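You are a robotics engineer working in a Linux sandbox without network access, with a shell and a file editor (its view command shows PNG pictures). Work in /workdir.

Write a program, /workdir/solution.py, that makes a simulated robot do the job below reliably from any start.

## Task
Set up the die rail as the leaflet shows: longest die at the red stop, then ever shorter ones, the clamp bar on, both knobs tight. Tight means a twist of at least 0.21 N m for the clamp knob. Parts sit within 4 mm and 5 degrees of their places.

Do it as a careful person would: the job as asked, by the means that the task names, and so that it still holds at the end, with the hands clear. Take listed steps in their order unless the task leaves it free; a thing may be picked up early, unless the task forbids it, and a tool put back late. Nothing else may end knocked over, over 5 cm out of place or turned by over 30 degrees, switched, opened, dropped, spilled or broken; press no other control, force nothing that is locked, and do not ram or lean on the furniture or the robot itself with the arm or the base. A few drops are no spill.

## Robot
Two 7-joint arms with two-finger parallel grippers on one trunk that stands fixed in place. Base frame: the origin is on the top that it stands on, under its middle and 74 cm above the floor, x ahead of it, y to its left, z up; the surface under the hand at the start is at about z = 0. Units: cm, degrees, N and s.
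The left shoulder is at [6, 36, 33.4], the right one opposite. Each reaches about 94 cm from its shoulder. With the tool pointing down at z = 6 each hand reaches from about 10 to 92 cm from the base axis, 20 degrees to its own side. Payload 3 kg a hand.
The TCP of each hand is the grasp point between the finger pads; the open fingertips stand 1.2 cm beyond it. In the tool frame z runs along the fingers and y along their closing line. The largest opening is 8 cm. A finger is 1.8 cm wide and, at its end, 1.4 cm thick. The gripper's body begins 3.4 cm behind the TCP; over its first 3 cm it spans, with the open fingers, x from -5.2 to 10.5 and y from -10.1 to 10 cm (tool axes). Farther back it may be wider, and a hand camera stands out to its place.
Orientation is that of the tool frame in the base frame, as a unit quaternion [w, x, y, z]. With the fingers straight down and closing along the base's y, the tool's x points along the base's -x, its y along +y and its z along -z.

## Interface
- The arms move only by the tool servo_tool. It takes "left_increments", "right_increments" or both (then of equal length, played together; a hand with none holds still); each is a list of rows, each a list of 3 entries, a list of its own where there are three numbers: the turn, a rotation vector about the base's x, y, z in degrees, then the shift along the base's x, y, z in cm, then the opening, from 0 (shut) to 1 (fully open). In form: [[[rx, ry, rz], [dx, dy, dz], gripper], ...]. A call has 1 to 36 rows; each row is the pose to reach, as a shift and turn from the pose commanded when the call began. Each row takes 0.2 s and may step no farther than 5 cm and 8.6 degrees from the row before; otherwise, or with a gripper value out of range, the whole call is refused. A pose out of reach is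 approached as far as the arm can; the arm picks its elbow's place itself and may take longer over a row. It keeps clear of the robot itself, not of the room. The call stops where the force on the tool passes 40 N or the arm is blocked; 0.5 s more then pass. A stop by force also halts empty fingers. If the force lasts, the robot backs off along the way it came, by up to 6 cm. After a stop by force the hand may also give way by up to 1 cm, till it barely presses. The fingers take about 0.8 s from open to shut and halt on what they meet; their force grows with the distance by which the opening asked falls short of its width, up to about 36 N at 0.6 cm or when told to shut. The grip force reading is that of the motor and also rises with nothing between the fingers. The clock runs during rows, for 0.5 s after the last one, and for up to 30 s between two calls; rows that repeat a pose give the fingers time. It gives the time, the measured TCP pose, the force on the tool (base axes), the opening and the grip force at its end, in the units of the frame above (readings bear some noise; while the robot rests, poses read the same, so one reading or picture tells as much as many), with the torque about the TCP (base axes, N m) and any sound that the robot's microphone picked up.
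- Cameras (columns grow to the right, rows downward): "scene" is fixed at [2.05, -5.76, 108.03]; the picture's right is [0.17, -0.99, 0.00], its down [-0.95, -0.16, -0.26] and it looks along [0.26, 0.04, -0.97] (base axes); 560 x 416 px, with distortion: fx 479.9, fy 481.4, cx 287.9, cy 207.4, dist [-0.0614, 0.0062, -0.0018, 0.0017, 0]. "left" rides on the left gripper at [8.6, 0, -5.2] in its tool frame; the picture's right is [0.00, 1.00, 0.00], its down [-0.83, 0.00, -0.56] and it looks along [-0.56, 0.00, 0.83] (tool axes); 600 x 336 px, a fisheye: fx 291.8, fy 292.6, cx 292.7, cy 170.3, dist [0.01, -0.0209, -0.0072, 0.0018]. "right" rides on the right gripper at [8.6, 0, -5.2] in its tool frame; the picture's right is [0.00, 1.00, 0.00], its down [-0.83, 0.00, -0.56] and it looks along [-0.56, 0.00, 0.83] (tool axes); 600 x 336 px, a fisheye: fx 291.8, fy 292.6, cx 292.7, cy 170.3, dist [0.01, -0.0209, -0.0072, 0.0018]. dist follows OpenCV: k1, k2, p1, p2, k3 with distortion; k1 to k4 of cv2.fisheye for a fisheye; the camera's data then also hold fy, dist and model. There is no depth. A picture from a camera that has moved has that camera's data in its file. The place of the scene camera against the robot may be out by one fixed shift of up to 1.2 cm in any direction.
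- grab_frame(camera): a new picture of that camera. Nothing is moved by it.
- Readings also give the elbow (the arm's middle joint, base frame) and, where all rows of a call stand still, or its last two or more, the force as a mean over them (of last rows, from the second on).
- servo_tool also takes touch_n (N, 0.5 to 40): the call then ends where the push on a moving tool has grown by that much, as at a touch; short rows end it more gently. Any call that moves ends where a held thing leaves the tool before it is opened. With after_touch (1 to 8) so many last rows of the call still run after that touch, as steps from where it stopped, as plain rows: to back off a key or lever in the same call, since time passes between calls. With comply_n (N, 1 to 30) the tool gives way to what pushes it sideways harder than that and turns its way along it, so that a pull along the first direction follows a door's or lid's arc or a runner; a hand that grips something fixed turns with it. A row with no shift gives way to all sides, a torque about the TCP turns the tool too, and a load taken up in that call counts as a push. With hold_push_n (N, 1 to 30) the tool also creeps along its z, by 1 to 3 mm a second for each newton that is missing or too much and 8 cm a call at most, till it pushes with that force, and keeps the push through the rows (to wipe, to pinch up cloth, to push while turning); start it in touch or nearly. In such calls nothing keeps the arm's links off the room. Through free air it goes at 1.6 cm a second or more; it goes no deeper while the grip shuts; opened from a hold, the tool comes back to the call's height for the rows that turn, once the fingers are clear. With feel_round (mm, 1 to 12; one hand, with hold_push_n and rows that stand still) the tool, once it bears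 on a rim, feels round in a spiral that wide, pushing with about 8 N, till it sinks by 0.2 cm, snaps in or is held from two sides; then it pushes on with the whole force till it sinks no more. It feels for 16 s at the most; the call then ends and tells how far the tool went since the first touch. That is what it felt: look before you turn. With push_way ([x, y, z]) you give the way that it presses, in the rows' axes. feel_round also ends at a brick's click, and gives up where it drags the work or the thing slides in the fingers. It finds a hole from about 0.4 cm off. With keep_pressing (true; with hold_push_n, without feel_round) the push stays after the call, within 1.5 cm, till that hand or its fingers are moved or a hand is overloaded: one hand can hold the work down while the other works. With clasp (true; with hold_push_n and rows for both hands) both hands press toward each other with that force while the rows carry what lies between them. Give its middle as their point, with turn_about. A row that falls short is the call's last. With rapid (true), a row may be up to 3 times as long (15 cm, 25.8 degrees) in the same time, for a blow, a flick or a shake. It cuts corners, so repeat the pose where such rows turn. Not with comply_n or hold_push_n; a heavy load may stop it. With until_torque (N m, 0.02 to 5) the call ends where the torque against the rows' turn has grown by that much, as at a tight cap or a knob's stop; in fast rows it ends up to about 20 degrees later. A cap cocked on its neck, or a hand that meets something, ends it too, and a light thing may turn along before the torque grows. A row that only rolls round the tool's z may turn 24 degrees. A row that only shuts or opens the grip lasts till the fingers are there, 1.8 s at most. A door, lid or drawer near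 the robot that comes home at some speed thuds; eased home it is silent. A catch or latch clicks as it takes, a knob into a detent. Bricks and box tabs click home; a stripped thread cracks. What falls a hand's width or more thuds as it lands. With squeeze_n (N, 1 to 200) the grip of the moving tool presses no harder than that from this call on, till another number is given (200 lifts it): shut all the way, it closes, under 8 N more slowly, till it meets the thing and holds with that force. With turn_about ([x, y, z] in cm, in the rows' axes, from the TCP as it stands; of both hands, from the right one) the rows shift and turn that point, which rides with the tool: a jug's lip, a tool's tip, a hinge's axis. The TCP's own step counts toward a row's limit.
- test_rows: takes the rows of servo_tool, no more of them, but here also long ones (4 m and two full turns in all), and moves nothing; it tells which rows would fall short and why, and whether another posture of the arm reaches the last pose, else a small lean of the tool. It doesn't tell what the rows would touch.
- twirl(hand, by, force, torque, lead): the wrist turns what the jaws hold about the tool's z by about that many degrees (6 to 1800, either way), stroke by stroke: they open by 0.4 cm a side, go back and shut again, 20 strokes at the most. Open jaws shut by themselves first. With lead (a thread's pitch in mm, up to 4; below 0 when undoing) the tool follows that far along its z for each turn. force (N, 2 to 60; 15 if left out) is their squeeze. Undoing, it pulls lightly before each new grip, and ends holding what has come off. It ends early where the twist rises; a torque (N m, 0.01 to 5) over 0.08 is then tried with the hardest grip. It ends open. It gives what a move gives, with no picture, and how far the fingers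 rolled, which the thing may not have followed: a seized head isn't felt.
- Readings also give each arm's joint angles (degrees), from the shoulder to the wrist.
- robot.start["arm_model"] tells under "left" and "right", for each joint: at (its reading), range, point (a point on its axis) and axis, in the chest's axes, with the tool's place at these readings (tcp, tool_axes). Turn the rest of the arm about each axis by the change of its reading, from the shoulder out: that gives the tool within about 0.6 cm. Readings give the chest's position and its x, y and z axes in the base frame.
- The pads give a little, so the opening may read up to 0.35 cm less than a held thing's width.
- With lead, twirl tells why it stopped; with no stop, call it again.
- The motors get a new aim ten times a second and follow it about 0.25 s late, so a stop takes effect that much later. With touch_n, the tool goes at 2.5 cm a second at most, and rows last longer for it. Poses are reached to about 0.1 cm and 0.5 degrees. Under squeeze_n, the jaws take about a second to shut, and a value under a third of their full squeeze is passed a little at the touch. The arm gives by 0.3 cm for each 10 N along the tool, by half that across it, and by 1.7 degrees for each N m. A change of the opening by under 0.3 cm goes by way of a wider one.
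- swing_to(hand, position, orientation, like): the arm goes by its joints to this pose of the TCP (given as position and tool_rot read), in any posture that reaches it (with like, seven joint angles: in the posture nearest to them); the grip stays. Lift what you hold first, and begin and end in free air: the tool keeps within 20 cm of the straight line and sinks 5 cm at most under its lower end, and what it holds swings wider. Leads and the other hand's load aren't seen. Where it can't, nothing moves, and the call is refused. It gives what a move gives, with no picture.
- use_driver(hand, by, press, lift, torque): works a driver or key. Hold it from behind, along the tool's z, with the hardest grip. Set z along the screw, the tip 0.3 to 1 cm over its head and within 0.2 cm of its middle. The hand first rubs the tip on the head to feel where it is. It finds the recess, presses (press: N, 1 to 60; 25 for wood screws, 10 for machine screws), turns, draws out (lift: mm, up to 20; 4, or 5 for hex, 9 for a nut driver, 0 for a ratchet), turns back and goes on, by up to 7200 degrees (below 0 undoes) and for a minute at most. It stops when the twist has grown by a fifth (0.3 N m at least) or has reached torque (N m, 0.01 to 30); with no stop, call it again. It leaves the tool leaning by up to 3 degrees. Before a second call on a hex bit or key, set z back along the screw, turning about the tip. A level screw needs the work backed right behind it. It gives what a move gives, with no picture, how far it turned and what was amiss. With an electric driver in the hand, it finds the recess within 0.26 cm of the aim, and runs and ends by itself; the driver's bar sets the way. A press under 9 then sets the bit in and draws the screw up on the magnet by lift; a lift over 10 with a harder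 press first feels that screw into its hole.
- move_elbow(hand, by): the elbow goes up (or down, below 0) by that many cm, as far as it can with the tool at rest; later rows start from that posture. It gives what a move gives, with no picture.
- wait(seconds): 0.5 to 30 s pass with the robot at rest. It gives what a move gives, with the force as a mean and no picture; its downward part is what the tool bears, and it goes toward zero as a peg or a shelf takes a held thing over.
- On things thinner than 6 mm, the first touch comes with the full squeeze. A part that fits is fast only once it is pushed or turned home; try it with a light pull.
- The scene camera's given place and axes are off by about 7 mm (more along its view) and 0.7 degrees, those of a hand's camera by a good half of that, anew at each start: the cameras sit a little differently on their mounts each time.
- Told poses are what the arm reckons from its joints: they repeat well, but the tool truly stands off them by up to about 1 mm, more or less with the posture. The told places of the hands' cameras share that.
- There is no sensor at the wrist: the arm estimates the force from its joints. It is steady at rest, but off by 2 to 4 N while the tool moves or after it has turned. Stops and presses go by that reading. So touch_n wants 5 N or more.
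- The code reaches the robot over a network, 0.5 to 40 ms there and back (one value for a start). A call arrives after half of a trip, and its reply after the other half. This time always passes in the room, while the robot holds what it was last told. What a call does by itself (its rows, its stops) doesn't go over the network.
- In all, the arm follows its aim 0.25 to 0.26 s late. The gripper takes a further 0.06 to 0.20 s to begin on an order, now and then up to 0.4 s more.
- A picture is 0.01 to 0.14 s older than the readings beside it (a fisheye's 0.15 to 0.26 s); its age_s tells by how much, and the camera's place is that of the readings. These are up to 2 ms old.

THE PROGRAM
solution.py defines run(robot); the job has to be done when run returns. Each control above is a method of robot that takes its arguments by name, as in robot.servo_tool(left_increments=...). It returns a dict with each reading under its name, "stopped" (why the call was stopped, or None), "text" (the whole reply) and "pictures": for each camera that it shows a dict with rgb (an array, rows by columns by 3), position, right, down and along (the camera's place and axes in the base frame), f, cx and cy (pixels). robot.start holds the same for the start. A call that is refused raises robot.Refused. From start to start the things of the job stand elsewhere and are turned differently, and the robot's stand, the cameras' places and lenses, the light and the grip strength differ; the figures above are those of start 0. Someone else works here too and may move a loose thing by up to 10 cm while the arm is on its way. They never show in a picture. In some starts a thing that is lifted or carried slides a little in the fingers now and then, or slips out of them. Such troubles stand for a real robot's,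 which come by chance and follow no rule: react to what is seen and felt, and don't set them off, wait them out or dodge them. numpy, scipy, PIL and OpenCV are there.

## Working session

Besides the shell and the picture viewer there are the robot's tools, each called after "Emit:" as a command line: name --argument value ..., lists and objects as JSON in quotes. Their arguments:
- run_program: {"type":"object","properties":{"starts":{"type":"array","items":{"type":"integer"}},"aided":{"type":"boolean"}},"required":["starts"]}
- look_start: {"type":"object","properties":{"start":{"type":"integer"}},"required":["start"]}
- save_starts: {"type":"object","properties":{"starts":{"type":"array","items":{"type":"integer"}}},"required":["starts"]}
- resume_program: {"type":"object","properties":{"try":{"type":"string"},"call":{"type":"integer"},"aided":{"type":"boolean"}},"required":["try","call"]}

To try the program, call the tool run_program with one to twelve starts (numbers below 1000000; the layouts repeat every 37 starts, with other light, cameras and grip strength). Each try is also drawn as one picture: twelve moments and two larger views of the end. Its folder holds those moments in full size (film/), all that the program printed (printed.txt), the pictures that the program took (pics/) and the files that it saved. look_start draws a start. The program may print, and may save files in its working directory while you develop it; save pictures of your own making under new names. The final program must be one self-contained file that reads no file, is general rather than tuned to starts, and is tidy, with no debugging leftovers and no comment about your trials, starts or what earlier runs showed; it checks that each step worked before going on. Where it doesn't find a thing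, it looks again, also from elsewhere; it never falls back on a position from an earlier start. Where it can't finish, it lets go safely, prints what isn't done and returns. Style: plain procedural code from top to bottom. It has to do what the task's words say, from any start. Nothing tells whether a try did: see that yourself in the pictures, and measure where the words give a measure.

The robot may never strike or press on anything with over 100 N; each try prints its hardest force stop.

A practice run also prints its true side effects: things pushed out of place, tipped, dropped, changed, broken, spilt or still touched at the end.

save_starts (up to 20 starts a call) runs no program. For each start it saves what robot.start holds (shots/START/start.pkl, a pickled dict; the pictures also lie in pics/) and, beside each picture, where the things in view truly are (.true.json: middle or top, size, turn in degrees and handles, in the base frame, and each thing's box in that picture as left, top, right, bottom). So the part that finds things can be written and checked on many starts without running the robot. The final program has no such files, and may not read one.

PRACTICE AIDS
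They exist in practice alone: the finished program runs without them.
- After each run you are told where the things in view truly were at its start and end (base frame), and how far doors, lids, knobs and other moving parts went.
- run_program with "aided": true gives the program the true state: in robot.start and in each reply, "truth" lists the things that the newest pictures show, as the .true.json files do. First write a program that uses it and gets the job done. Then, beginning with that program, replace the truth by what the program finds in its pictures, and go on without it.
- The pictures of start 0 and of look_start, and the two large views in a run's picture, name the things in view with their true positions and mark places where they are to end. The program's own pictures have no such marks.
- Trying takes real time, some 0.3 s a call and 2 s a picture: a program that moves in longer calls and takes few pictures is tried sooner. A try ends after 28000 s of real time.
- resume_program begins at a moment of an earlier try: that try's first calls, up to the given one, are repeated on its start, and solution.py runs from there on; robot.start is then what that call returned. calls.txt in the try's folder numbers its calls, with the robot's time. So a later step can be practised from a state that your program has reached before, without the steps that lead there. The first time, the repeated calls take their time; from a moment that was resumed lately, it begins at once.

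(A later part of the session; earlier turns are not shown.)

```bash
cd /workdir; cat dev/dbg.py dev/t5.py dev/res.py dev/ed.py dev/common.py dev/mont.py
```

```text
# ---- development aids
import pickle, time, json, builtins
LOG = open('log.txt', 'w')
def log(*a): builtins.print(*a, file=LOG, flush=True)
_order = order
def order(control, **a):
    t = time.time()
    try:
        r = _order(control, **a)
    except Setback as e:
        log('   !!', e, {k: np.round(v, 1).tolist() for k, v in a.items() if k in ('position', 'like')}); raise
    if state.get('verbose', True) and control not in ('grab_frame', 'test_rows'):
        hs = [h for h in HANDS if h + '_increments' in a or a.get('hand') == h]
        n = state['now']
        log('   .', control, round(n['time_s'], 1), {k: v for k, v in a.items() if 'incre' not in k and k not in ('position', 'orientation', 'like', 'hand', 'turn_about')} or '',
              *[f"{h[0]} {n[h+'_position']} F{n[h+'_force']} M{n[h+'_moment']} w{n[h+'_gripper_width']} J{np.round(n[h+'_joint angles']).astype(int).tolist()}" for h in hs], (r or '')[:60].replace('the force on the tool changed','TOUCH') if control != 'twirl' else r,
              *[l[:150] for l in n['text'].split('\n') if not l.startswith(('stopped', 'strokes', 'left', 'right', 'chest', 'time_s', 'truth', 'pictures'))])
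    return r
def snap(hand, tag=''):
    order('grab_frame', camera=hand)
    state['n'] = state.get('n', 0) + 1
    p = dict(state['now']['pictures'][hand]); p['rgb'] = cv2.imencode('.png', p['rgb'])[1]
    pickle.dump(dict(pic=p, hand=hand, now={k: v for k, v in state['now'].items() if k != 'pictures'}), open(f"s{state['n']:03d}{tag}.pkl", 'wb'))
_take_view = take_view
def take_view(hand):
    before = pose_of(hand); _order('wait', seconds=0.5); d = inv(before) @ pose_of(hand)
    snap(hand)
    v = read_picture(hand, state['now']['pictures'][hand]); v['n'] = state['n']
    return v
def bare():
    return {k: v for k, v in state.items() if k not in ('robot', 'now')}
def note(tag, *a):
    if tag in ('locate', 'hold', 'rail', 'seated', 'there'):
        thing, found, share, views = a
        d = found['pose'] @ inv(thing['pose']); c = centre(found)
        dc = c - centre(thing); rv = rotation_vector(d)
        if tag == 'hold': dc = dc @ views[0]['tool'][:3, :3]; rv = rv @ views[0]['tool'][:3, :3]
        T = [t for t in state['now'].get('truth') or [] if t['name'].endswith(thing['kind'])]
        tt = min(T, key=lambda t: norm(c - t['centre'])) if T else None
        log(tag, f"s{views[0]['n'] if views else 0}", name(thing), 'moved', dc.round(2), rv.round(1), 'merit', np.round(share, 2), 'at', c.round(2), round(heading(found['pose'][:, 0]), 1),
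            *(['| err', (c - tt['centre']).round(2), tt['yaw'], tt['tilt']] if tt else []))
        if views and tag not in ('rail', 'there'): pickle.dump(dict(tag=tag, thing=thing, found=found, state=bare(), views=[v['n'] for v in views]), open(f"f{views[0]['n']:03d}{tag}.pkl", 'wb'))
    elif tag == 'plan':
        th, pick, put, last = a; g = pick['grip']
        log('PLAN', name(th), pick['hand'], 'w', g['width'], 'open', pick['opening'], 'at', g['pose'][:3, 3].round(1), 'lean', round(lean_of(pick['place'] @ g['pose'])), round(lean_of(put['place'] @ g['pose'])), 'costs', round(pick['cost'], 1), round(put['cost'], 1), 'goal' if last else put['place'][:2, 3].round())
    elif tag == 'stock':
        pickle.dump(dict(state=bare()), open(f"f{state['n']:03d}stock.pkl", 'wb'))
        log('STOCK', {h: m.round(2).tolist() for h, m in state['mount'].items()})
        for t in state['things'] + a[0]: log('  ', name(t), round(t['pose'][2, 2], 2), t.get('slot', ''), centre(t).round(2), round(heading(t['pose'][:, 0]), 1), t.get('fitted', ''))
    else: log(tag.upper(), *a)
def print(*a):
    log('>>>', state['now']['time_s'], *a); builtins.print(round(state['now']['time_s']), *a)
    pickle.dump(dict(state=bare()), open(f"f{state.get('n', 0):03d}setback{state['setbacks']}.pkl", 'wb'))
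    log('    truth', *[f"{t['name'].replace(' millimetre die', '').replace('clamp ', '')}{t['centre']}y{t['yaw']:.0f}t{t['tilt']}" for t in state['now'].get('truth') or []])
_run = run
def run(robot):
    import traceback
    t = time.time()
    try: _run(robot)
    except Exception: log(traceback.format_exc()); builtins.print(traceback.format_exc()[-600:])
    log('real', round(time.time() - t), 'cpu', round(time.process_time()), 'robot', state['now']['time_s'])
from common import *
import tab
exec(parts('p0_head.py','p1_arm.py','p2_plan.py','p3_see.py','p4_find.py','p5_look.py','p6_choose.py','p7_carry.py','p8_job.py'))
def world(s,flip=0):
    K=[]
    for t in tab.things(s):
        n=t['name']; c=t['centre']; kind=n.split()[-1]
        if kind=='die':
            L=LEN[n.replace(' millimetre die','')]
            if t['tilt']==0: d=resting_die('foot',(c[0],c[1],t['yaw'],L),c[2]-2.6)
            elif t['tilt']>95: d=resting_die('side',(c[0],c[1],t['yaw']+flip-(90 if L==5 else 0),L))
            else: d=resting_die('end',(c[0],c[1],t['yaw']+flip,L))
            K.append(d)
        elif kind=='leaflet':
            P=shift(c[0],c[1])@turn('z',t['yaw']+90)@shift(-9.7); K.append(dict(kind=kind,pose=P@turn('y',30)))
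        elif kind=='knob': K.append(standing(kind,(c[0],c[1],t['yaw'])))
        else: K.append(standing(kind,(c[0],c[1],t['yaw']+90)))
    return K
RAIL={5:-20,19:-20,26:-20,29:-20,35:20}
def rail_of(s):
    P=pickle.load(open(f'/workdir/shots/{s}/start.pkl','rb'))['pictures']['scene']; im=P['rgb'].astype(float)
    red=((im[...,0]-im[...,1])/(im[...,0]+im[...,1]+12)>0.35).astype(np.uint8)
    n,lab,st,ce=cv2.connectedComponentsWithStats(red); out=[]
    for (u,v),a in zip(ce[1:],st[1:,4]):
        r=np.array(P['right'])*(u-P['cx'])/P['f']+np.array(P['down'])*(v-P['cy'])/P['f']+P['along']; p=P['position']+r*(4.3-P['position'][2])/r[2]
        if a>15 and 20<p[0]<37.5: out.append(p[:2]-(0.7,13.5))
    p=max(out,key=lambda p:p[1]); return (29 if p[0]<31 else 34, round(p[1]))
def desc(p): 
    g=p['grip']; T=p['place']@g['pose']
    return f"{p['hand'][0]} w{g['width']} at{g['pose'][:3,3].round(1).tolist()} lean{lean_of(T):.0f} c{p['cost']:.1f}"
out=[]
def note(tag,*a):
    if tag=='slide': out.append(f"slide {centre(things_of('bar')[0]).round()} {a}")
    if tag=='plan':
        th,pick,put,last=a
        if not last or pick['cost']+put['cost']+pick['grip']['cost']>9: out.append(f"{name(th)}@{centre(th)[:2].round().tolist()}: {desc(pick)} -> {'goal' if last else put['place'][:2,3].round().tolist()} lean{lean_of(put['place']@put['grip']['pose']):.0f} c{put['cost']:.1f}")
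def pick_up(t,p): pass
def put_down(t,p): t['pose']=p['place']
def fit_die(d):
    try: put_down(d,fetch(d,die_goal(d['length'])))
    except Setback as e: out.append(f'FAIL {e} {centre(d).round()}'); d['pose']=die_goal(d['length'])['places'][0]
    d['fitted']=True
def check_row(): pass
def reach_for(t,p): state['T']=t['pose']@p['grip']['pose']; return state['T']
def rows_to(h,T,n): state['T']=T
def order(*a,**k): pass
def pose_of(h): return state['T']
def rise_clear(h): pass
def fit_bar(b):
    try: make_room_for_bar(b); fetch(b,bar_goal())
    except Setback as e: out.append(f'FAIL {e} {centre(b).round()}')
    b.update(pose=state['rail']['pose']@shift(STUD_X,0,RIB_TOP),fitted=True)
def start_knob(k,side):
    try: fetch(k,knob_goal(side))
    except Setback as e: out.append(f'FAIL {e} {centre(k).round()}')
    k.update(pose=knob_goal(side)['places'][0],fitted=True,side=side,tight=True)
def setup(s,flip=0):
    r=rail_of(s); rail=standing('rail',(*r,0)); K=world(s,flip)
    state.update(rail=rail,things=[rail]+K,random=np.random.default_rng(0),setbacks=0,table=np.minimum(np.minimum(72-GRID[...,0],GRID[...,0]-5),66-np.abs(GRID[...,1]-r[1])))
    if not things_of('bar'): state['things'].append(standing('bar',(19,r[1],0)))
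    while len(things_of('knob'))<2: state['things'].append(standing('knob',(43,r[1]+len(things_of('knob'))*8,0)))
    return r
if __name__=='__main__':
  for s in eval(sys.argv[1]):
    r=setup(s,int(sys.argv[2]) if len(sys.argv)>2 else 0); t0=time.time(); out.clear(); work()
    print(s,r,f'{time.time()-t0:.0f}s'); [print('    ',o) for o in out]; sys.stdout.flush()
# usage: res.py state.pkl body.py  -> builds solution.py that resumes with that state
import sys,pickle,base64,zlib,subprocess
f=pickle.load(open(sys.argv[1],'rb')); st=f['state'] if 'state' in f else f
blob=base64.b64encode(zlib.compress(pickle.dumps(st))).decode()
open('/tmp/extra.py','w').write(f'''
import base64,zlib
def _run(robot):
    state.update(pickle.loads(zlib.decompress(base64.b64decode("{blob}"))))
    state.update(robot=robot, now=robot.start, n=100)
    body()
'''+open(sys.argv[2]).read())
subprocess.run(['/workdir/build.sh','/tmp/extra.py'])
def sub(p,a,b):
    p='/workdir/src/'+p; s=open(p).read(); assert s.count(a)==1,(p,a,s.count(a)); open(p,'w').write(s.replace(a,b))
def cut(p,a,b,new):
    p='/workdir/src/'+p; s=open(p).read(); i=s.index(a); j=s.index(b,i) if b else len(s); open(p,'w').write(s[:i]+new+s[j:])
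import pickle,glob,json,sys,time
def parts(*names): return ''.join(open('/workdir/src/'+n).read() for n in names)
def snaps(d):
    import cv2
    out=[]
    for f in sorted(glob.glob(d+'/s[0-9]*.pkl')):
        s=pickle.load(open(f,'rb')); s['pic']['rgb']=cv2.imdecode(s['pic']['rgb'],1); s['file']=f; out.append(s)
    return out
LEN={'seventy':7,'fifty':5,'forty':4,'thirty':3,'twenty five':2.5,'twenty':2,'fifteen':1.5}
def truth(ss):
    out={}
    for s in ss:
        for t in s['now'].get('truth',[]) or []:
            t=t if isinstance(t,dict) else None
            if t: out[(t['name'],tuple(t['centre']))]=t
    return list(out.values())
import cv2,numpy as np,glob,sys
def mont(fs,out='/workdir/dev/v.png',cols=2,sc=1.5,flip=True):
    ims=[]
    for f in fs:
        im=cv2.imread(f)
        if flip and 'scene' not in f: im=im[::-1,::-1]
        im=cv2.resize(im,(int(600*sc),int(336*sc)),interpolation=cv2.INTER_CUBIC)
        cv2.putText(im,f.split('/')[-1],(5,20),0,.6,(0,255,255),2); ims.append(im)
    while len(ims)%cols: ims.append(ims[0]*0)
    cv2.imwrite(out,np.vstack([np.hstack(ims[i:i+cols]) for i in range(0,len(ims),cols)]))
if __name__=='__main__':
    d=sys.argv[1]; fs=[f for f in sorted(glob.glob(d+'/pics/*.png')) if not f.split('/')[-1].startswith('000')]
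    idx=eval(sys.argv[2]); cols=int(sys.argv[3]) if len(sys.argv)>3 else 2
    mont([fs[i] for i in idx if i<len(fs)],cols=cols,sc=3/cols)
```

View /workdir/start0/pics/000_scene.png

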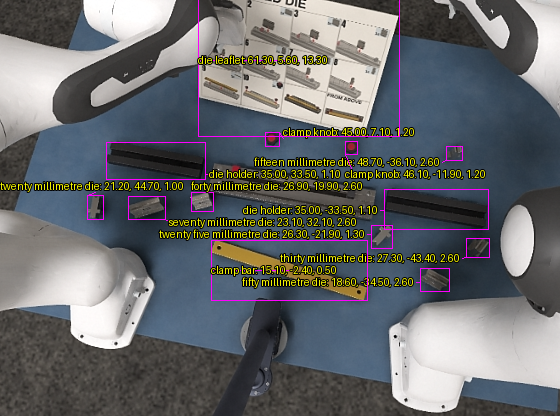

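```bash
cd /workdir; ls runs; for s in 2 5 7 13 34; do echo "== $s"; grep -E '^>>>|^   !!' runs/018_start$s/log.txt | cut -c1-220 | head -24; done
```

```text
002_start1
004_start0
005_start0
006_start0
007_start0
008_start17
008_start22
008_start25
008_start29
008_start32
008_start33
009_start21
010_start0
010_start13
010_start15
010_start17
010_start2
010_start20
010_start22
010_start26
010_start32
010_start33
010_start35
010_start9
011_start21
012_start21
012_start7
013_start21
014_start21
015_start21
016_start21
017_start23
018_start0
018_start13
018_start2
018_start34
018_start5
018_start7
019_start34
020_start2
021_start13
022_start21
022_start25
022_start27
022_start28
022_start30
022_start7
== 2
   !! swing_to was refused: it found no way there; nothing moved {'position': [48.0, -26.2, 15.6], 'like': [36.9, 23.3, -2.3, 126.4, -50.1, 88.0, -25.0]}
>>> 177.9 Trying again: swing_to was refused: it found no way there; nothing moved.
>>> 321.5 Trying again: the 40 mm die has slipped.
   !! swing_to was refused: it found no way there; nothing moved {'position': [54.6, 28.0, 15.1], 'like': [-15.6, 19.1, 14.6, 123.6, 32.2, 64.4, -142.0]}
>>> 400.4 Trying again: swing_to was refused: it found no way there; nothing moved.
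>>> 542.4 Trying again: the left arm was stopped on its way: stopped (left hand): the held thing left the tool; the commanded pose is now the measured one.
>>> 597.8 Trying again: not all dies are to be seen.
>>> 662.7 Trying again: not all dies are to be seen.
>>> 724.5 Trying again: not all dies are to be seen.
>>> 785.5 Trying again: not all dies are to be seen.
>>> 844.7 Trying again: not all dies are to be seen.
>>> 904.0 Trying again: not all dies are to be seen.
>>> 963.6 Trying again: not all dies are to be seen.
>>> 1023.8 Trying again: not all dies are to be seen.
>>> 1084.0 Trying again: not all dies are to be seen.
>>> 1142.1 Trying again: not all dies are to be seen.
>>> 1201.0 Trying again: not all dies are to be seen.
>>> 1263.5 Trying again: not all dies are to be seen.
>>> 1272.1 Not done: the 30 mm die, the 25 mm die, the 20 mm die, the 15 mm die, the clamp bar, a tight knob, a tight knob.
== 5
   !! swing_to was refused: it found no way there; nothing moved {'position': [42.6, 45.8, 61.6], 'like': [-15.0, -28.0, 0.0, 105.0, 0.0, 100.0, -15.0]}
>>> 241.8 Trying again: swing_to was refused: it found no way there; nothing moved.
>>> 550.7 Trying again: the right hand can't reach its end of the bar.
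>>> 595.0 Trying again: the right hand can't reach its end of the bar.
>>> 641.4 Trying again: the right hand can't reach its end of the bar.
>>> 687.0 Trying again: the right hand can't reach its end of the bar.
>>> 731.9 Trying again: the right hand can't reach its end of the bar.
>>> 775.4 Trying again: the right hand can't reach its end of the bar.
>>> 819.3 Trying again: the right hand can't reach its end of the bar.
>>> 865.4 Trying again: the right hand can't reach its end of the bar.
>>> 910.7 Trying again: the right hand can't reach its end of the bar.
>>> 955.4 Trying again: the right hand can't reach its end of the bar.
>>> 1000.5 Trying again: the right hand can't reach its end of the bar.
>>> 1046.3 Trying again: the right hand can't reach its end of the bar.
>>> 1092.8 Trying again: the right hand can't reach its end of the bar.
>>> 1137.8 Trying again: the right hand can't reach its end of the bar.
>>> 1184.7 Trying again: the right hand can't reach its end of the bar.
>>> 1188.9 Not done: the clamp bar, a tight knob, a tight knob.
== 7
>>> 166.3 Trying again: the hand met something above the 50 mm die.
>>> 239.4 Trying again: the hand met something above the 50 mm die.
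>>> 288.9 Trying again: the hand met something above the 50 mm die.
>>> 340.4 Trying again: the hand met something above the 50 mm die.
>>> 389.6 Trying again: the hand met something above the 50 mm die.
>>> 439.9 Trying again: the hand met something above the 50 mm die.
   !! swing_to was refused: it found no way there; nothing moved {'position': [13.6, -22.6, 15.2], 'like': [51.4, 28.8, 26.3, 111.2, 20.2, 53.8, 59.0]}
>>> 488.3 Trying again: swing_to was refused: it found no way there; nothing moved.
   !! swing_to was refused: it found no way there; nothing moved {'position': [13.6, -22.6, 15.2], 'like': [51.5, 28.7, 26.2, 111.3, 20.4, 53.7, -121.0]}
>>> 531.3 Trying again: swing_to was refused: it found no way there; nothing moved.
   !! swing_to was refused: it found no way there; nothing moved {'position': [13.6, -22.6, 15.2], 'like': [51.8, 28.6, 25.8, 111.4, 20.7, 53.6, -121.0]}
>>> 575.5 Trying again: swing_to was refused: it found no way there; nothing moved.
   !! swing_to was refused: it found no way there; nothing moved {'position': [13.6, -22.6, 15.2], 'like': [51.5, 28.6, 26.1, 111.4, 20.5, 53.7, 59.0]}
>>> 618.4 Trying again: swing_to was refused: it found no way there; nothing moved.
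>>> 666.8 Trying again: the hand met something above the 50 mm die.
>>> 714.3 Trying again: the hand met something above the 50 mm die.
>>> 764.1 Trying again: the hand met something above the 50 mm die.
>>> 814.3 Trying again: the hand met something above the 50 mm die.
   !! swing_to was refused: it found no way there; nothing moved {'position': [13.6, -22.6, 15.2], 'like': [51.6, 28.7, 26.1, 111.3, 20.4, 53.7, -121.0]}
>>> 859.3 Trying again: swing_to was refused: it found no way there; nothing moved.
>>> 909.3 Trying again: the hand met something above the 50 mm die.
>>> 913.9 Not done: the 50 mm die, the 40 mm die, the 30 mm die, the 25 mm die, the 20 mm die, the 15 mm die, the clamp bar, a tight knob, a tight knob.
== 13
   !! swing_to was refused: it found no way there; nothing moved {'position': [42.7, 63.4, 29.0], 'like': [-30.3, 33.6, -5.0, 84.7, -4.3, 131.5, -7.0]}
>>> 137.0 Trying again: swing_to was refused: it found no way there; nothing moved.
   !! swing_to was refused: it found no way there; nothing moved {'position': [42.1, 64.5, 12.8], 'like': [-45.6, 17.4, 0.0, 127.3, 23.9, 62.5, -154.0]}
>>> 138.6 Trying again: swing_to was refused: it found no way there; nothing moved.
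   !! swing_to was refused: it found no way there; nothing moved {'position': [42.7, 66.4, 15.0], 'like': [-29.2, 48.3, -9.4, 81.9, -3.1, 119.6, -10.0]}
>>> 212.8 Trying again: swing_to was refused: it found no way there; nothing moved.
   !! swing_to was refused: it found no way there; nothing moved {'position': [39.1, 67.5, 12.8], 'like': [-49.7, 17.8, -0.7, 126.4, 21.3, 64.1, -157.0]}
>>> 214.3 Trying again: swing_to was refused: it found no way there; nothing moved.
   !! swing_to was refused: it found no way there; nothing moved {'position': [45.7, 63.4, 29.0], 'like': [-27.5, 39.1, -7.4, 75.8, -2.1, 135.1, -7.0]}
>>> 288.2 Trying again: swing_to was refused: it found no way there; nothing moved.
   !! swing_to was refused: it found no way there; nothing moved {'position': [41.3, 64.4, 12.8], 'like': [-63.6, 12.3, 16.1, 137.5, 36.5, 49.1, -139.0]}
>>> 289.8 Trying again: swing_to was refused: it found no way there; nothing moved.
   !! swing_to was refused: it found no way there; nothing moved {'position': [39.8, 66.0, 21.0], 'like': [-10.5, 32.8, -20.0, 102.7, -22.4, 108.1, -28.0]}
>>> 360.0 Trying again: swing_to was refused: it found no way there; nothing moved.
   !! swing_to was refused: it found no way there; nothing moved {'position': [39.1, 64.5, 12.8], 'like': [-44.6, 14.9, -3.3, 131.1, 23.4, 62.3, -157.0]}
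>>> 361.6 Trying again: swing_to was refused: it found no way there; nothing moved.
   !! swing_to was refused: it found no way there; nothing moved {'position': [36.0, 66.8, 15.0], 'like': [-56.2, 34.0, -4.3, 107.9, 30.2, 104.5, 17.0]}
>>> 435.8 Trying again: swing_to was refused: it found no way there; nothing moved.
   !! swing_to was refused: it found no way there; nothing moved {'position': [58.4, 42.7, 12.8], 'like': [-15.9, 30.4, 6.1, 105.4, 6.2, 75.5, -166.0]}
>>> 437.3 Trying again: swing_to was refused: it found no way there; nothing moved.
   !! swing_to was refused: it found no way there; nothing moved {'position': [36.7, 65.6, 21.0], 'like': [-3.9, 17.7, -19.0, 127.0, -44.7, 90.4, -31.0]}
>>> 512.5 Trying again: swing_to was refused: it found no way there; nothing moved.
   !! swing_to was refused: it found no way there; nothing moved {'position': [37.7, 66.8, 12.8], 'like': [-58.5, 6.9, 7.4, 145.8, 56.1, 38.7, -133.0]}
>>> 514.0 Trying again: swing_to was refused: it found no way there; nothing moved.
== 34
   !! swing_to was refused: it found no way there; nothing moved {'position': [19.9, 24.1, 15.2], 'like': [45.7, 38.3, 33.6, 96.3, -9.0, 67.4, 41.0]}
>>> 113.0 Trying again: swing_to was refused: it found no way there; nothing moved.
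   !! swing_to was refused: it found no way there; nothing moved {'position': [19.8, 24.1, 15.2], 'like': [52.8, 31.0, 25.3, 104.9, -8.5, 55.1, 41.0]}
>>> 158.1 Trying again: swing_to was refused: it found no way there; nothing moved.
   !! swing_to was refused: it found no way there; nothing moved {'position': [19.8, 24.1, 15.2], 'like': [47.1, 32.7, 31.8, 104.8, -13.0, 55.7, 44.0]}
>>> 200.3 Trying again: swing_to was refused: it found no way there; nothing moved.
>>> 251.7 Trying again: the hand met something above the 70 mm die.
>>> 307.5 Trying again: the hand met something above the 70 mm die.
>>> 359.4 Trying again: the hand met something above the 70 mm die.
>>> 413.3 Trying again: the hand met something above the 70 mm die.
>>> 469.2 Trying again: the hand met something above the 70 mm die.
   !! swing_to was refused: it found no way there; nothing moved {'position': [19.8, 24.0, 15.2], 'like': [53.0, 30.9, 25.1, 105.0, -8.2, 55.1, -139.0]}
>>> 513.8 Trying again: swing_to was refused: it found no way there; nothing moved.
   !! swing_to was refused: it found no way there; nothing moved {'position': [19.8, 24.1, 15.2], 'like': [47.6, 32.5, 31.2, 104.8, -12.5, 55.6, 44.0]}
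>>> 558.5 Trying again: swing_to was refused: it found no way there; nothing moved.
>>> 611.3 Trying again: the hand met something above the 70 mm die.
>>> 665.7 Trying again: the hand met something above the 70 mm die.
   !! swing_to was refused: it found no way there; nothing moved {'position': [19.8, 24.1, 15.2], 'like': [47.2, 32.6, 31.7, 104.8, -12.9, 55.6, 44.0]}
>>> 710.3 Trying again: swing_to was refused: it found no way there; nothing moved.
>>> 761.5 Trying again: the hand met something above the 70 mm die.
>>> 810.8 Trying again: the hand met something above the 70 mm die.
>>> 861.4 Trying again: the hand met something above the 70 mm die.
>>> 866.0 Not done: the 70 mm die, the 50 mm die, the 40 mm die, the 30 mm die, the 25 mm die, the 20 mm die, the 15 mm die, the clamp bar, a tight knob, a tight knob.
```

```bash
cd /workdir; grep -v '^   \. wait' runs/018_start13/log.txt | cut -c1-260 | sed -n 1,75p; cat dev/t14.py dev/t16.py dev/t17.py
```

```text
   . servo_tool 1.3  l [47.47, 47.51, 35.99] F[-1.1, 0.0, 1.6] M[-0.09, -0.22, 0.06] w8.0 J[-15, -22, 0, 137, 0, 64, -15] r [61.19, 3.67, 36.04] F[-0.8, -0.5, 0.7] M[-0.05, -0.12, -0.13] w8.0 J[32, 23, 5, 83, -2, 74, 37] 
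   . swing_to 5.2  r [42.56, -45.79, 61.67] F[-1.6, -0.5, 1.2] M[0.01, -0.09, 0.03] w8.0 J[-14, -28, -1, 105, 0, 100, -15] 
   . swing_to 7.6  l [26.01, -0.05, 33.96] F[-1.0, 1.1, 0.7] M[0.16, -0.12, 0.22] w8.0 J[39, -16, 14, 134, 21, 78, 44] 
   . swing_to 10.1  l [44.55, 16.99, 32.23] F[-2.0, -2.2, 0.2] M[0.47, -0.1, 0.06] w8.0 J[23, 7, -4, 112, 14, 104, 17] 
   . swing_to 13.4  l [27.75, 34.04, 33.75] F[-2.0, -0.9, 0.3] M[0.42, -0.19, 0.08] w8.0 J[1, -45, 2, 155, 3, 94, 2] 
   . swing_to 16.6  l [44.57, 51.04, 32.27] F[-2.3, -1.3, -0.6] M[0.37, -0.09, 0.17] w8.0 J[-24, 5, 9, 114, -11, 104, -13] 
   . swing_to 19.3  l [27.66, 63.98, 33.77] F[-0.6, -1.0, 1.0] M[0.43, -0.05, 0.13] w8.0 J[-39, -24, -4, 141, -18, 82, -37] 
   . swing_to 22.2  l [42.63, 45.77, 61.65] F[-0.1, -0.1, 1.2] M[-0.12, 0.04, 0.12] w8.0 J[-14, -28, 0, 105, 0, 100, -15] 
   . swing_to 24.5  r [25.98, -0.02, 33.93] F[0.0, -0.1, 0.2] M[-0.18, 0.04, 0.08] w8.0 J[39, -16, 13, 134, 21, 78, 44] 
   . swing_to 26.9  r [44.56, -17.04, 32.31] F[-0.6, 0.7, 0.8] M[-0.26, -0.17, 0.19] w8.0 J[23, 7, -4, 112, 14, 104, 17] 
   . swing_to 30.2  r [27.7, -34.02, 33.73] F[-1.4, -0.1, 1.3] M[-0.2, -0.05, 0.01] w8.0 J[1, -45, 2, 155, 3, 94, 2] 
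   . swing_to 33.5  r [44.58, -51.03, 32.27] F[-0.5, 1.2, 0.8] M[-0.27, -0.15, 0.08] w8.0 J[-24, 5, 8, 114, -11, 104, -14] 
   . swing_to 36.1  r [27.69, -64.03, 33.7] F[-0.8, -0.5, -0.6] M[-0.12, 0.02, 0.07] w8.0 J[-40, -24, -4, 141, -18, 82, -37] 
   . swing_to 41.2  r [33.01, -3.87, 13.58] F[-0.2, -1.8, -0.9] M[0.11, 0.05, 0.15] w8.0 J[35, 1, 14, 153, 0, 27, -40] 
   . swing_to 44.7  r [37.27, -1.92, 14.89] F[-0.9, 0.3, 0.0] M[-0.29, -0.09, 0.15] w8.0 J[25, 17, 16, 125, 18, 66, 29] 
   . swing_to 51.6  r [33.02, 0.13, 13.48] F[-0.4, -1.0, -1.1] M[0.02, -0.02, 0.27] w8.0 J[-26, 23, 74, 145, -39, 36, -189] 
   . swing_to 57.5  r [42.61, -45.85, 61.64] F[-1.3, -0.4, 0.6] M[-0.1, 0.0, -0.06] w8.0 J[-15, -28, 0, 105, 0, 100, -15] 
   . swing_to 60.4  l [33.05, 20.11, 13.54] F[1.9, -0.1, 1.2] M[0.1, 0.2, 0.19] w8.0 J[-31, -41, 77, 166, 63, 45, 78] 
   . swing_to 64.5  l [37.25, 22.13, 14.82] F[-0.5, -1.4, -0.5] M[0.36, 0.04, 0.16] w8.0 J[14, 3, 4, 144, 11, 66, 11] 
   . swing_to 69.2  l [33.04, 24.2, 13.54] F[-2.9, -0.2, 0.7] M[0.17, -0.32, 0.12] w8.0 J[-34, -46, 76, 169, 67, 50, -111] 
   . swing_to 77.8  l [42.56, 45.87, 61.65] F[-1.8, -0.2, 0.7] M[-0.06, -0.29, 0.13] w8.0 J[-14, -28, 0, 105, 0, 100, -15] 
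   . swing_to 82.3  r [49.65, -18.16, 19.67] F[0.6, -0.8, -2.6] M[-0.07, 0.32, 0.25] w8.0 J[14, 7, 8, 129, 0, 60, -178] 
   . swing_to 88.0  r [42.56, -45.8, 61.64] F[-1.4, -1.6, 1.7] M[0.19, -0.2, 0.01] w8.0 J[-15, -28, 0, 105, 0, 100, -15] 
   . swing_to 92.6  l [57.27, 41.97, 19.63] F[-4.4, -0.2, -0.1] M[0.16, -0.52, 0.17] w8.0 J[-5, 13, -2, 120, 0, 63, -181] 
STOCK {'left': [-0.41, -0.17, 0.07, -0.43, -0.11, -0.21], 'right': [0.08, -0.1, 0.2, -0.13, 0.42, -0.29]}
   rail 1.0  [32.86 10.03  2.8 ] 0.0 
   leaflet 0.87  [65.96  7.11 13.15] -3.6 
   bar 1.0  [17.82 17.68  0.5 ] 178.6 
   knob 1.0  [48.39 -1.04  1.2 ] -0.0 
   knob 1.0  [40.58 19.25  1.2 ] -0.0 
   holder 1.0  [ 35.01 -23.47   1.1 ] -0.0 
   holder 1.0  [41.76 40.53  1.1 ] 5.3 
   70 mm die -0.21  [33.09 44.57  1.34] -121.7 
   50 mm die 1.0  [ 15.26 -11.88   2.6 ] -27.9 
   40 mm die 1.0 True [42.42 33.08  3.6 ] 95.3 
   30 mm die 1.0  [ 22.24 -24.38   2.6 ] 108.6 
   25 mm die 1.0  [22.49 -8.63  2.6 ] 7.2 
   20 mm die 1.0  [29.29 53.58  2.6 ] -147.3 
   15 mm die 1.0  [ 28.4  -15.62   2.6 ] -171.6 
PLAN 70 mm die left w 7.0 open 8 at [0.  0.8 4. ] lean 32 70 costs 6.9 2.4 [42. 63.]
   . servo_tool 120.9  l [57.29, 41.96, 19.67] F[-4.6, -1.1, -0.7] M[0.06, -0.32, 0.21] w8.0 J[-5, 13, -2, 120, 0, 63, -181] 
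   . swing_to 126.9  l [31.8, 45.39, 12.79] F[-1.4, 2.3, 2.1] M[-0.36, -0.12, -0.19] w8.0 J[-128, 23, 65, 163, -131, -15, 37] 
locate s19 70 mm die moved [ 0.24 -0.1   0.  ] [ 0.   0.  -0.5] merit 0.8 at [33.32 44.46  1.34] -122.1 | err [ 0.22 -0.04  0.04] 58.0 102
LENGTH 7.0 7.03
   . servo_tool 129.3  l [31.91, 45.25, 8.29] F[-1.6, 0.8, 0.9] M[-0.24, 0.03, -0.06] w8.0 J[-118, 36, 54, 159, -142, -6, 42] 
   . servo_tool 132.6 {'touch_n': 9} l [32.11, 45.29, 1.83] F[0.8, 1.2, -0.4] M[-0.14, -0.01, -0.03] w8.0 J[-114, 51, 43, 155, -143, 4, 31] 
   . servo_tool 134.2  l [32.11, 45.27, 1.84] F[0.2, 1.3, 0.3] M[-0.1, -0.02, 0.18] w6.99 J[-114, 51, 43, 155, -143, 4, 31] 
   . servo_tool 135.5  l [32.15, 45.25, 3.3] F[0.3, 0.0, -4.7] M[0.15, -0.1, 0.02] w6.99 J[-115, 48, 45, 156, -141, 3, 32] 
   . servo_tool 137.0  l [32.09, 45.25, 12.89] F[-0.4, 1.5, -3.0] M[-0.04, -0.02, -0.02] w6.99 J[-125, 21, 64, 162, -129, -17, 36] 
   !! swing_to was refused: it found no way there; nothing moved {'position': [42.7, 63.4, 29.0], 'like': [-30.3, 33.6, -5.0, 84.7, -4.3, 131.5, -7.0]}
>>> 137.0 Trying again: swing_to was refused: it found no way there; nothing moved.
    truth seventy[33.2, 44.6, 12.4]y58t102 fifty[15.2, -11.9, 2.6]y-28t0 forty[42.5, 33.0, 3.6]y-85t0 thirty[22.2, -24.4, 2.6]y109t0 twenty five[22.4, -8.6, 2.6]y-173t0 twenty[29.3, 53.5, 2.6]y-147t0 fifteen[28.4, -15.7, 2.6]y9t0 bar[17.9, 17.6, 0.5]y88t0 knob
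   !! swing_to was refused: it found no way there; nothing moved {'position': [42.1, 64.5, 12.8], 'like': [-45.6, 17.4, 0.0, 127.3, 23.9, 62.5, -154.0]}
>>> 138.6 Trying again: swing_to was refused: it found no way there; nothing moved.
    truth seventy[33.2, 44.6, 12.4]y58t102 fifty[15.2, -11.9, 2.6]y-28t0 forty[42.5, 33.0, 3.6]y-85t0 thirty[22.2, -24.4, 2.6]y109t0 twenty five[22.4, -8.6, 2.6]y-173t0 twenty[29.3, 53.5, 2.6]y-147t0 fifteen[28.4, -15.7, 2.6]y9t0 bar[17.9, 17.6, 0.5]y88t0 knob
   . servo_tool 145.7 {'touch_n': 8} l [32.11, 45.28, 1.86] F[0.2, 0.5, -3.8] M[-0.06, 0.04, 0.14] w6.99 J[-114, 52, 43, 155, -142, 5, 30] stopped in row 25 (left hand): TOUCH
   . servo_tool 146.7 {'touch_n': 8} l [32.1, 45.31, 1.86] F[0.8, -0.5, -5.1] M[0.14, 0.0, -0.06] w6.99 J[-114, 51, 43, 155, -142, 4, 29] stopped in row 2 (left hand): TOUCH 
   . servo_tool 147.8  l [32.1, 45.31, 1.86] F[-0.2, -0.5, -0.2] M[0.08, -0.19, -0.16] w8.0 J[-114, 51, 43, 155, -142, 4, 29] 
   . servo_tool 149.5  l [32.08, 45.22, 12.51] F[-0.6, -1.4, -1.0] M[0.27, -0.18, -0.09] w8.0 J[-124, 22, 62, 163, -128, -16, 34] 
   . swing_to 155.2  l [29.02, -4.31, 33.95] F[1.2, -2.9, -1.3] M[0.68, 0.24, -0.13] w8.0 J[51, -7, 3, 124, 18, 77, 47] 
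   . swing_to 158.4  l [47.31, 18.32, 32.27] F[-0.4, -4.6, -1.2] M[0.98, -0.1, -0.18] w8.0 J[13, 11, 4, 106, 12, 106, 16] 
   . swing_to 161.8  l [26.89, 29.54, 33.78] F[0.9, -3.7, -0.5] M[0.77, -0.08, -0.24] w8.0 J[11, -46, 1, 156, 6, 94, 11] 
   . swing_to 164.9  l [40.22, 55.72, 32.26] F[0.3, -4.5, -2.0] M[1.01, 0.04, -0.26] w8.0 J[-5, 0, -17, 120, -15, 102, -19] 
   . swing_to 167.7  l [28.5, 67.51, 33.79] F[0.0, -3.7, -3.0] M[0.79, 0.02, -0.44] w8.0 J[-43, -18, -3, 136, -18, 80, -40] 
   . swing_to 170.6  l [42.56, 45.75, 61.68] F[1.6, -2.5, 0.1] M[0.43, 0.07, -0.14] w8.0 J[-14, -28, 0, 105, 0, 100, -15] 
   . swing_to 173.2  r [23.42, -1.13, 33.91] F[-1.3, -0.7, 1.1] M[-0.13, 0.07, 0.13] w8.0 J[50, -20, 4, 138, 20, 77, 47] 
   . swing_to 177.0  r [42.76, -19.54, 32.32] F[-0.5, 0.7, 1.3] M[-0.24, 0.0, -0.04] w8.0 J[-18, 3, 36, 117, 11, 103, 17] 
   . swing_to 180.3  r [24.55, -30.22, 33.78] F[-0.8, 0.4, 0.9] M[-0.29, -0.07, -0.01] w8.0 J[11, -52, 1, 158, 5, 97, 11] 
   . swing_to 183.7  r [40.55, -49.88, 32.3] F[0.1, -0.3, 0.7] M[-0.24, -0.02, -0.01] w8.0 J[1, -2, -17, 122, -11, 103, -13] 
   . swing_to 186.7  r [29.65, -65.63, 33.8] F[-0.5, -0.8, -0.1] M[-0.03, 0.08, -0.04] w8.0 J[-38, -19, -5, 137, -18, 81, -37] 
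there s23 70 mm die moved [0. 0. 0.] [ 0.  0. -0.] merit 0.6 at [33.21 44.64  1.34] -122.0 | err [0.01 0.04 0.04] 58.0 102
there s25 50 mm die moved [0. 0. 0.] [0. 0. 0.] merit 0.64 at [ 15.23 -11.85   2.6 ] -28.0 | err [0.03 0.05 0.  ] -28.0 0
there s21 40 mm die moved [0. 0. 0.] [ 0.  0. -0.] merit 0.55 at [42.46 33.06  3.6 ] 95.8 | err [-0.04  0.06  0.  ] -85.0 0
there s27 30 mm die moved [0. 0. 0.] [0. 0. 0.] merit 0.49 at [ 22.22 -24.4    2.6 ] 109.2 | err [0.02 0.   0.  ] 109.0 0
there s20 25 mm die moved [0. 0. 0.] [ 0.  0. -0.] merit 0.47 at [22.47 -8.63  2.6 ] 7.9 | err [ 0.07 -0.03  0.  ] -173.0 0
from t5 import *
import re
np.set_printoptions(precision=1,suppress=True,linewidth=200)
def line_stats(h,a,b,other):
    L=np.linspace(a,b,40); P=link_frames(h,L)[0][:,-1]
    d=P[-1]-P[0]; t=np.clip((P-P[0])@d/(d@d+1e-9),0,1); dev=norm(P-P[0]-t[:,None]*d,axis=1).max(); sink=min(P[0,2],P[-1,2])-P[:,2].min()
    pl=ball_places(h,L); own=(norm(pl[:,WRIST_BALLS,None]-pl[:,None,LOWER_BALLS],axis=3)-BALL_RADIUS[WRIST_BALLS,None]-BALL_RADIUS[LOWER_BALLS]).min((1,2))
    o=ball_places(OTHER[h],other); ap=(norm(pl[:,:,None]-o,axis=3)-BALL_RADIUS[:,None]-BALL_RADIUS).min((1,2))
    bx=(box_gaps(pl[:,8:],obstacles([])).min(2)-BALL_RADIUS[8:]).min(1)
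    return np.array([dev,sink,own.min(),own[0],own[-1],ap.min(),ap[-1],bx.min()])
ok=[];bad=[]
for d in sorted(glob.glob('../runs/018*')):
    J={'l':None,'r':None}; t0=0
    for line in open(d+'/log.txt'):
        if line.startswith('   !!') and 'like' in line:
            like=np.array(eval(line[line.index('{'):])['like']); pos=np.array(eval(line[line.index('{'):])['position'])
            h=min(HANDS,key=lambda h:norm(tool_pose(h,like)[:3,3]-pos))
            s=line_stats(h,J[h[0]],like,J[OTHER[h][0]]); bad.append(s); print(d[-7:],h,s,J[h[0]],like.round())
        if line.startswith('   .'):
            t=float(line.split()[2])
            for m in re.finditer(r' ([lr]) \[.*?J(\[.*?\])',line):
                new=np.array(eval(m[2]),float); h={'l':'left','r':'right'}[m[1]]
                if 'swing_to' in line and J['l'] is not None and J['r'] is not None: ok.append(np.r_[line_stats(h,J[m[1]],new,J[OTHER[h][0]]),np.abs(new-J[m[1]]).max(),t-t0])
                J[m[1]]=new
            t0=t
ok=np.array(ok); print(len(ok),'dev sink own own0 own1 apart apart1 box span dt')
for i,sg in ((0,-1),(1,-1),(2,1),(5,1),(7,1)): print(i); print(ok[np.argsort(sg*ok[:,i])[:7]])
from t5 import *
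np.set_printoptions(precision=1,suppress=True,linewidth=200)
def feats(h,a,b,w):
    L=np.linspace(a,b,60); P,R=link_frames(h,L); out=[]
    for pts in (np.zeros((1,3)),np.concatenate([HAND_BODY,finger_points(w)]),np.array([[0,10,-3.4],[0,-10,-3.4]]),np.array([[9,0,-5.2]]),np.array([[0,0,10.]]),np.array([[0,0,-10.]])):
        Q=pts@np.swapaxes(R[:,-1],1,2)+P[:,-1:]; z=Q[...,2].min(1); out.append(min(z[0],z[-1])-z.min())
        if len(pts)>5: out+=[z.min()]
    return np.array(out)
if __name__=='__main__':
  print('tcp hand handmin ends camera ahead behind')
  for h,a,b,w,fs in (('right',[-27.6,17.2,52.,136.9,-33.8,66.1,-190.5],[36.9, 23.3, -2.3, 126.4, -50.1, 88.0, -25.0],5,(1,.95,.9)),('right',[36.2,23.4,-1.6,126.2,-50.2,88.3,-25.2],[-27.6,17.2,52.,136.9,-33.8,66.1,-190.5],5,(1,.95,.9)),
     ('left',[-125.,21.4,64.,162.5,-129.1,-16.6,35.5],[-45.6, 17.4, 0.0, 127.3, 23.9, 62.5, -154.0],7,(1,.5,.3,.15)),('left',[-112.8,21.,54.1,156.7,-108.3,-4.9,9.3],[-45.6, 17.4, 0.0, 127.3, 23.9, 62.5, -154.0],7,(1,.5,.3,.15)),('left',[-99.3,19.1,42.7,152.6,-86.2,3.7,-16.6],[-45.6, 17.4, 0.0, 127.3, 23.9, 62.5, -154.0],7,(1,)),
     ('left',[-46.6,17.4,1.,127.4,23.7,62.3,-153.7],[-125.,21.4,64.,162.5,-129.1,-16.6,35.5],7,(1,.9,.8))):
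    a=np.array(a);b=np.array(b)
    for f in fs: print(f,feats(h,a,a+f*(b-a),w))
    print()
from t5 import *
np.set_printoptions(precision=1,suppress=True,linewidth=200)
S=[json.loads(l[7:]) for f in glob.glob('../runs/022*/log.txt') for l in open(f) if l.startswith('SAMPLE')]
def pairs(s):
    h=s['hand']; a=ball_places(h,np.array(s['J'])); b=ball_places(OTHER[h],np.array(s['O']))
    own=norm(a[:,None]-a,axis=2)-BALL_RADIUS[:,None]-BALL_RADIUS; m=np.zeros(own.shape,bool); m[np.ix_(WRIST_BALLS,LOWER_BALLS)]=1; own[~m]=99
    ap=norm(a[:,None]-b,axis=2)-BALL_RADIUS[:,None]-BALL_RADIUS
    bx=box_gaps(a,obstacles([]))-BALL_RADIUS[:,None]; bx[:8]=99
    return own,ap,bx
if __name__=='__main__':
  for kind in ('own','other','post'):
    for cls in ('body','other arm','free'):
        L=[]
        for s in S:
            c='body' if 'body' in s['why'] else 'other arm' if 'other arm' in s['why'] else 'free'
            if c!=cls or s['kind']!=kind: continue
            G=pairs(s); k=int(np.argmin([g.min() for g in G])); i,j=np.unravel_index(G[k].argmin(),G[k].shape)
            L.append((round(float(G[k].min()),1),'oab'[k],int(i),int(j)))
        L.sort(); print(kind,cls,len(L),' '.join(f'{g}{k}{i}-{j}' for g,k,i,j in (L if cls!='free' else L[:25])))
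```

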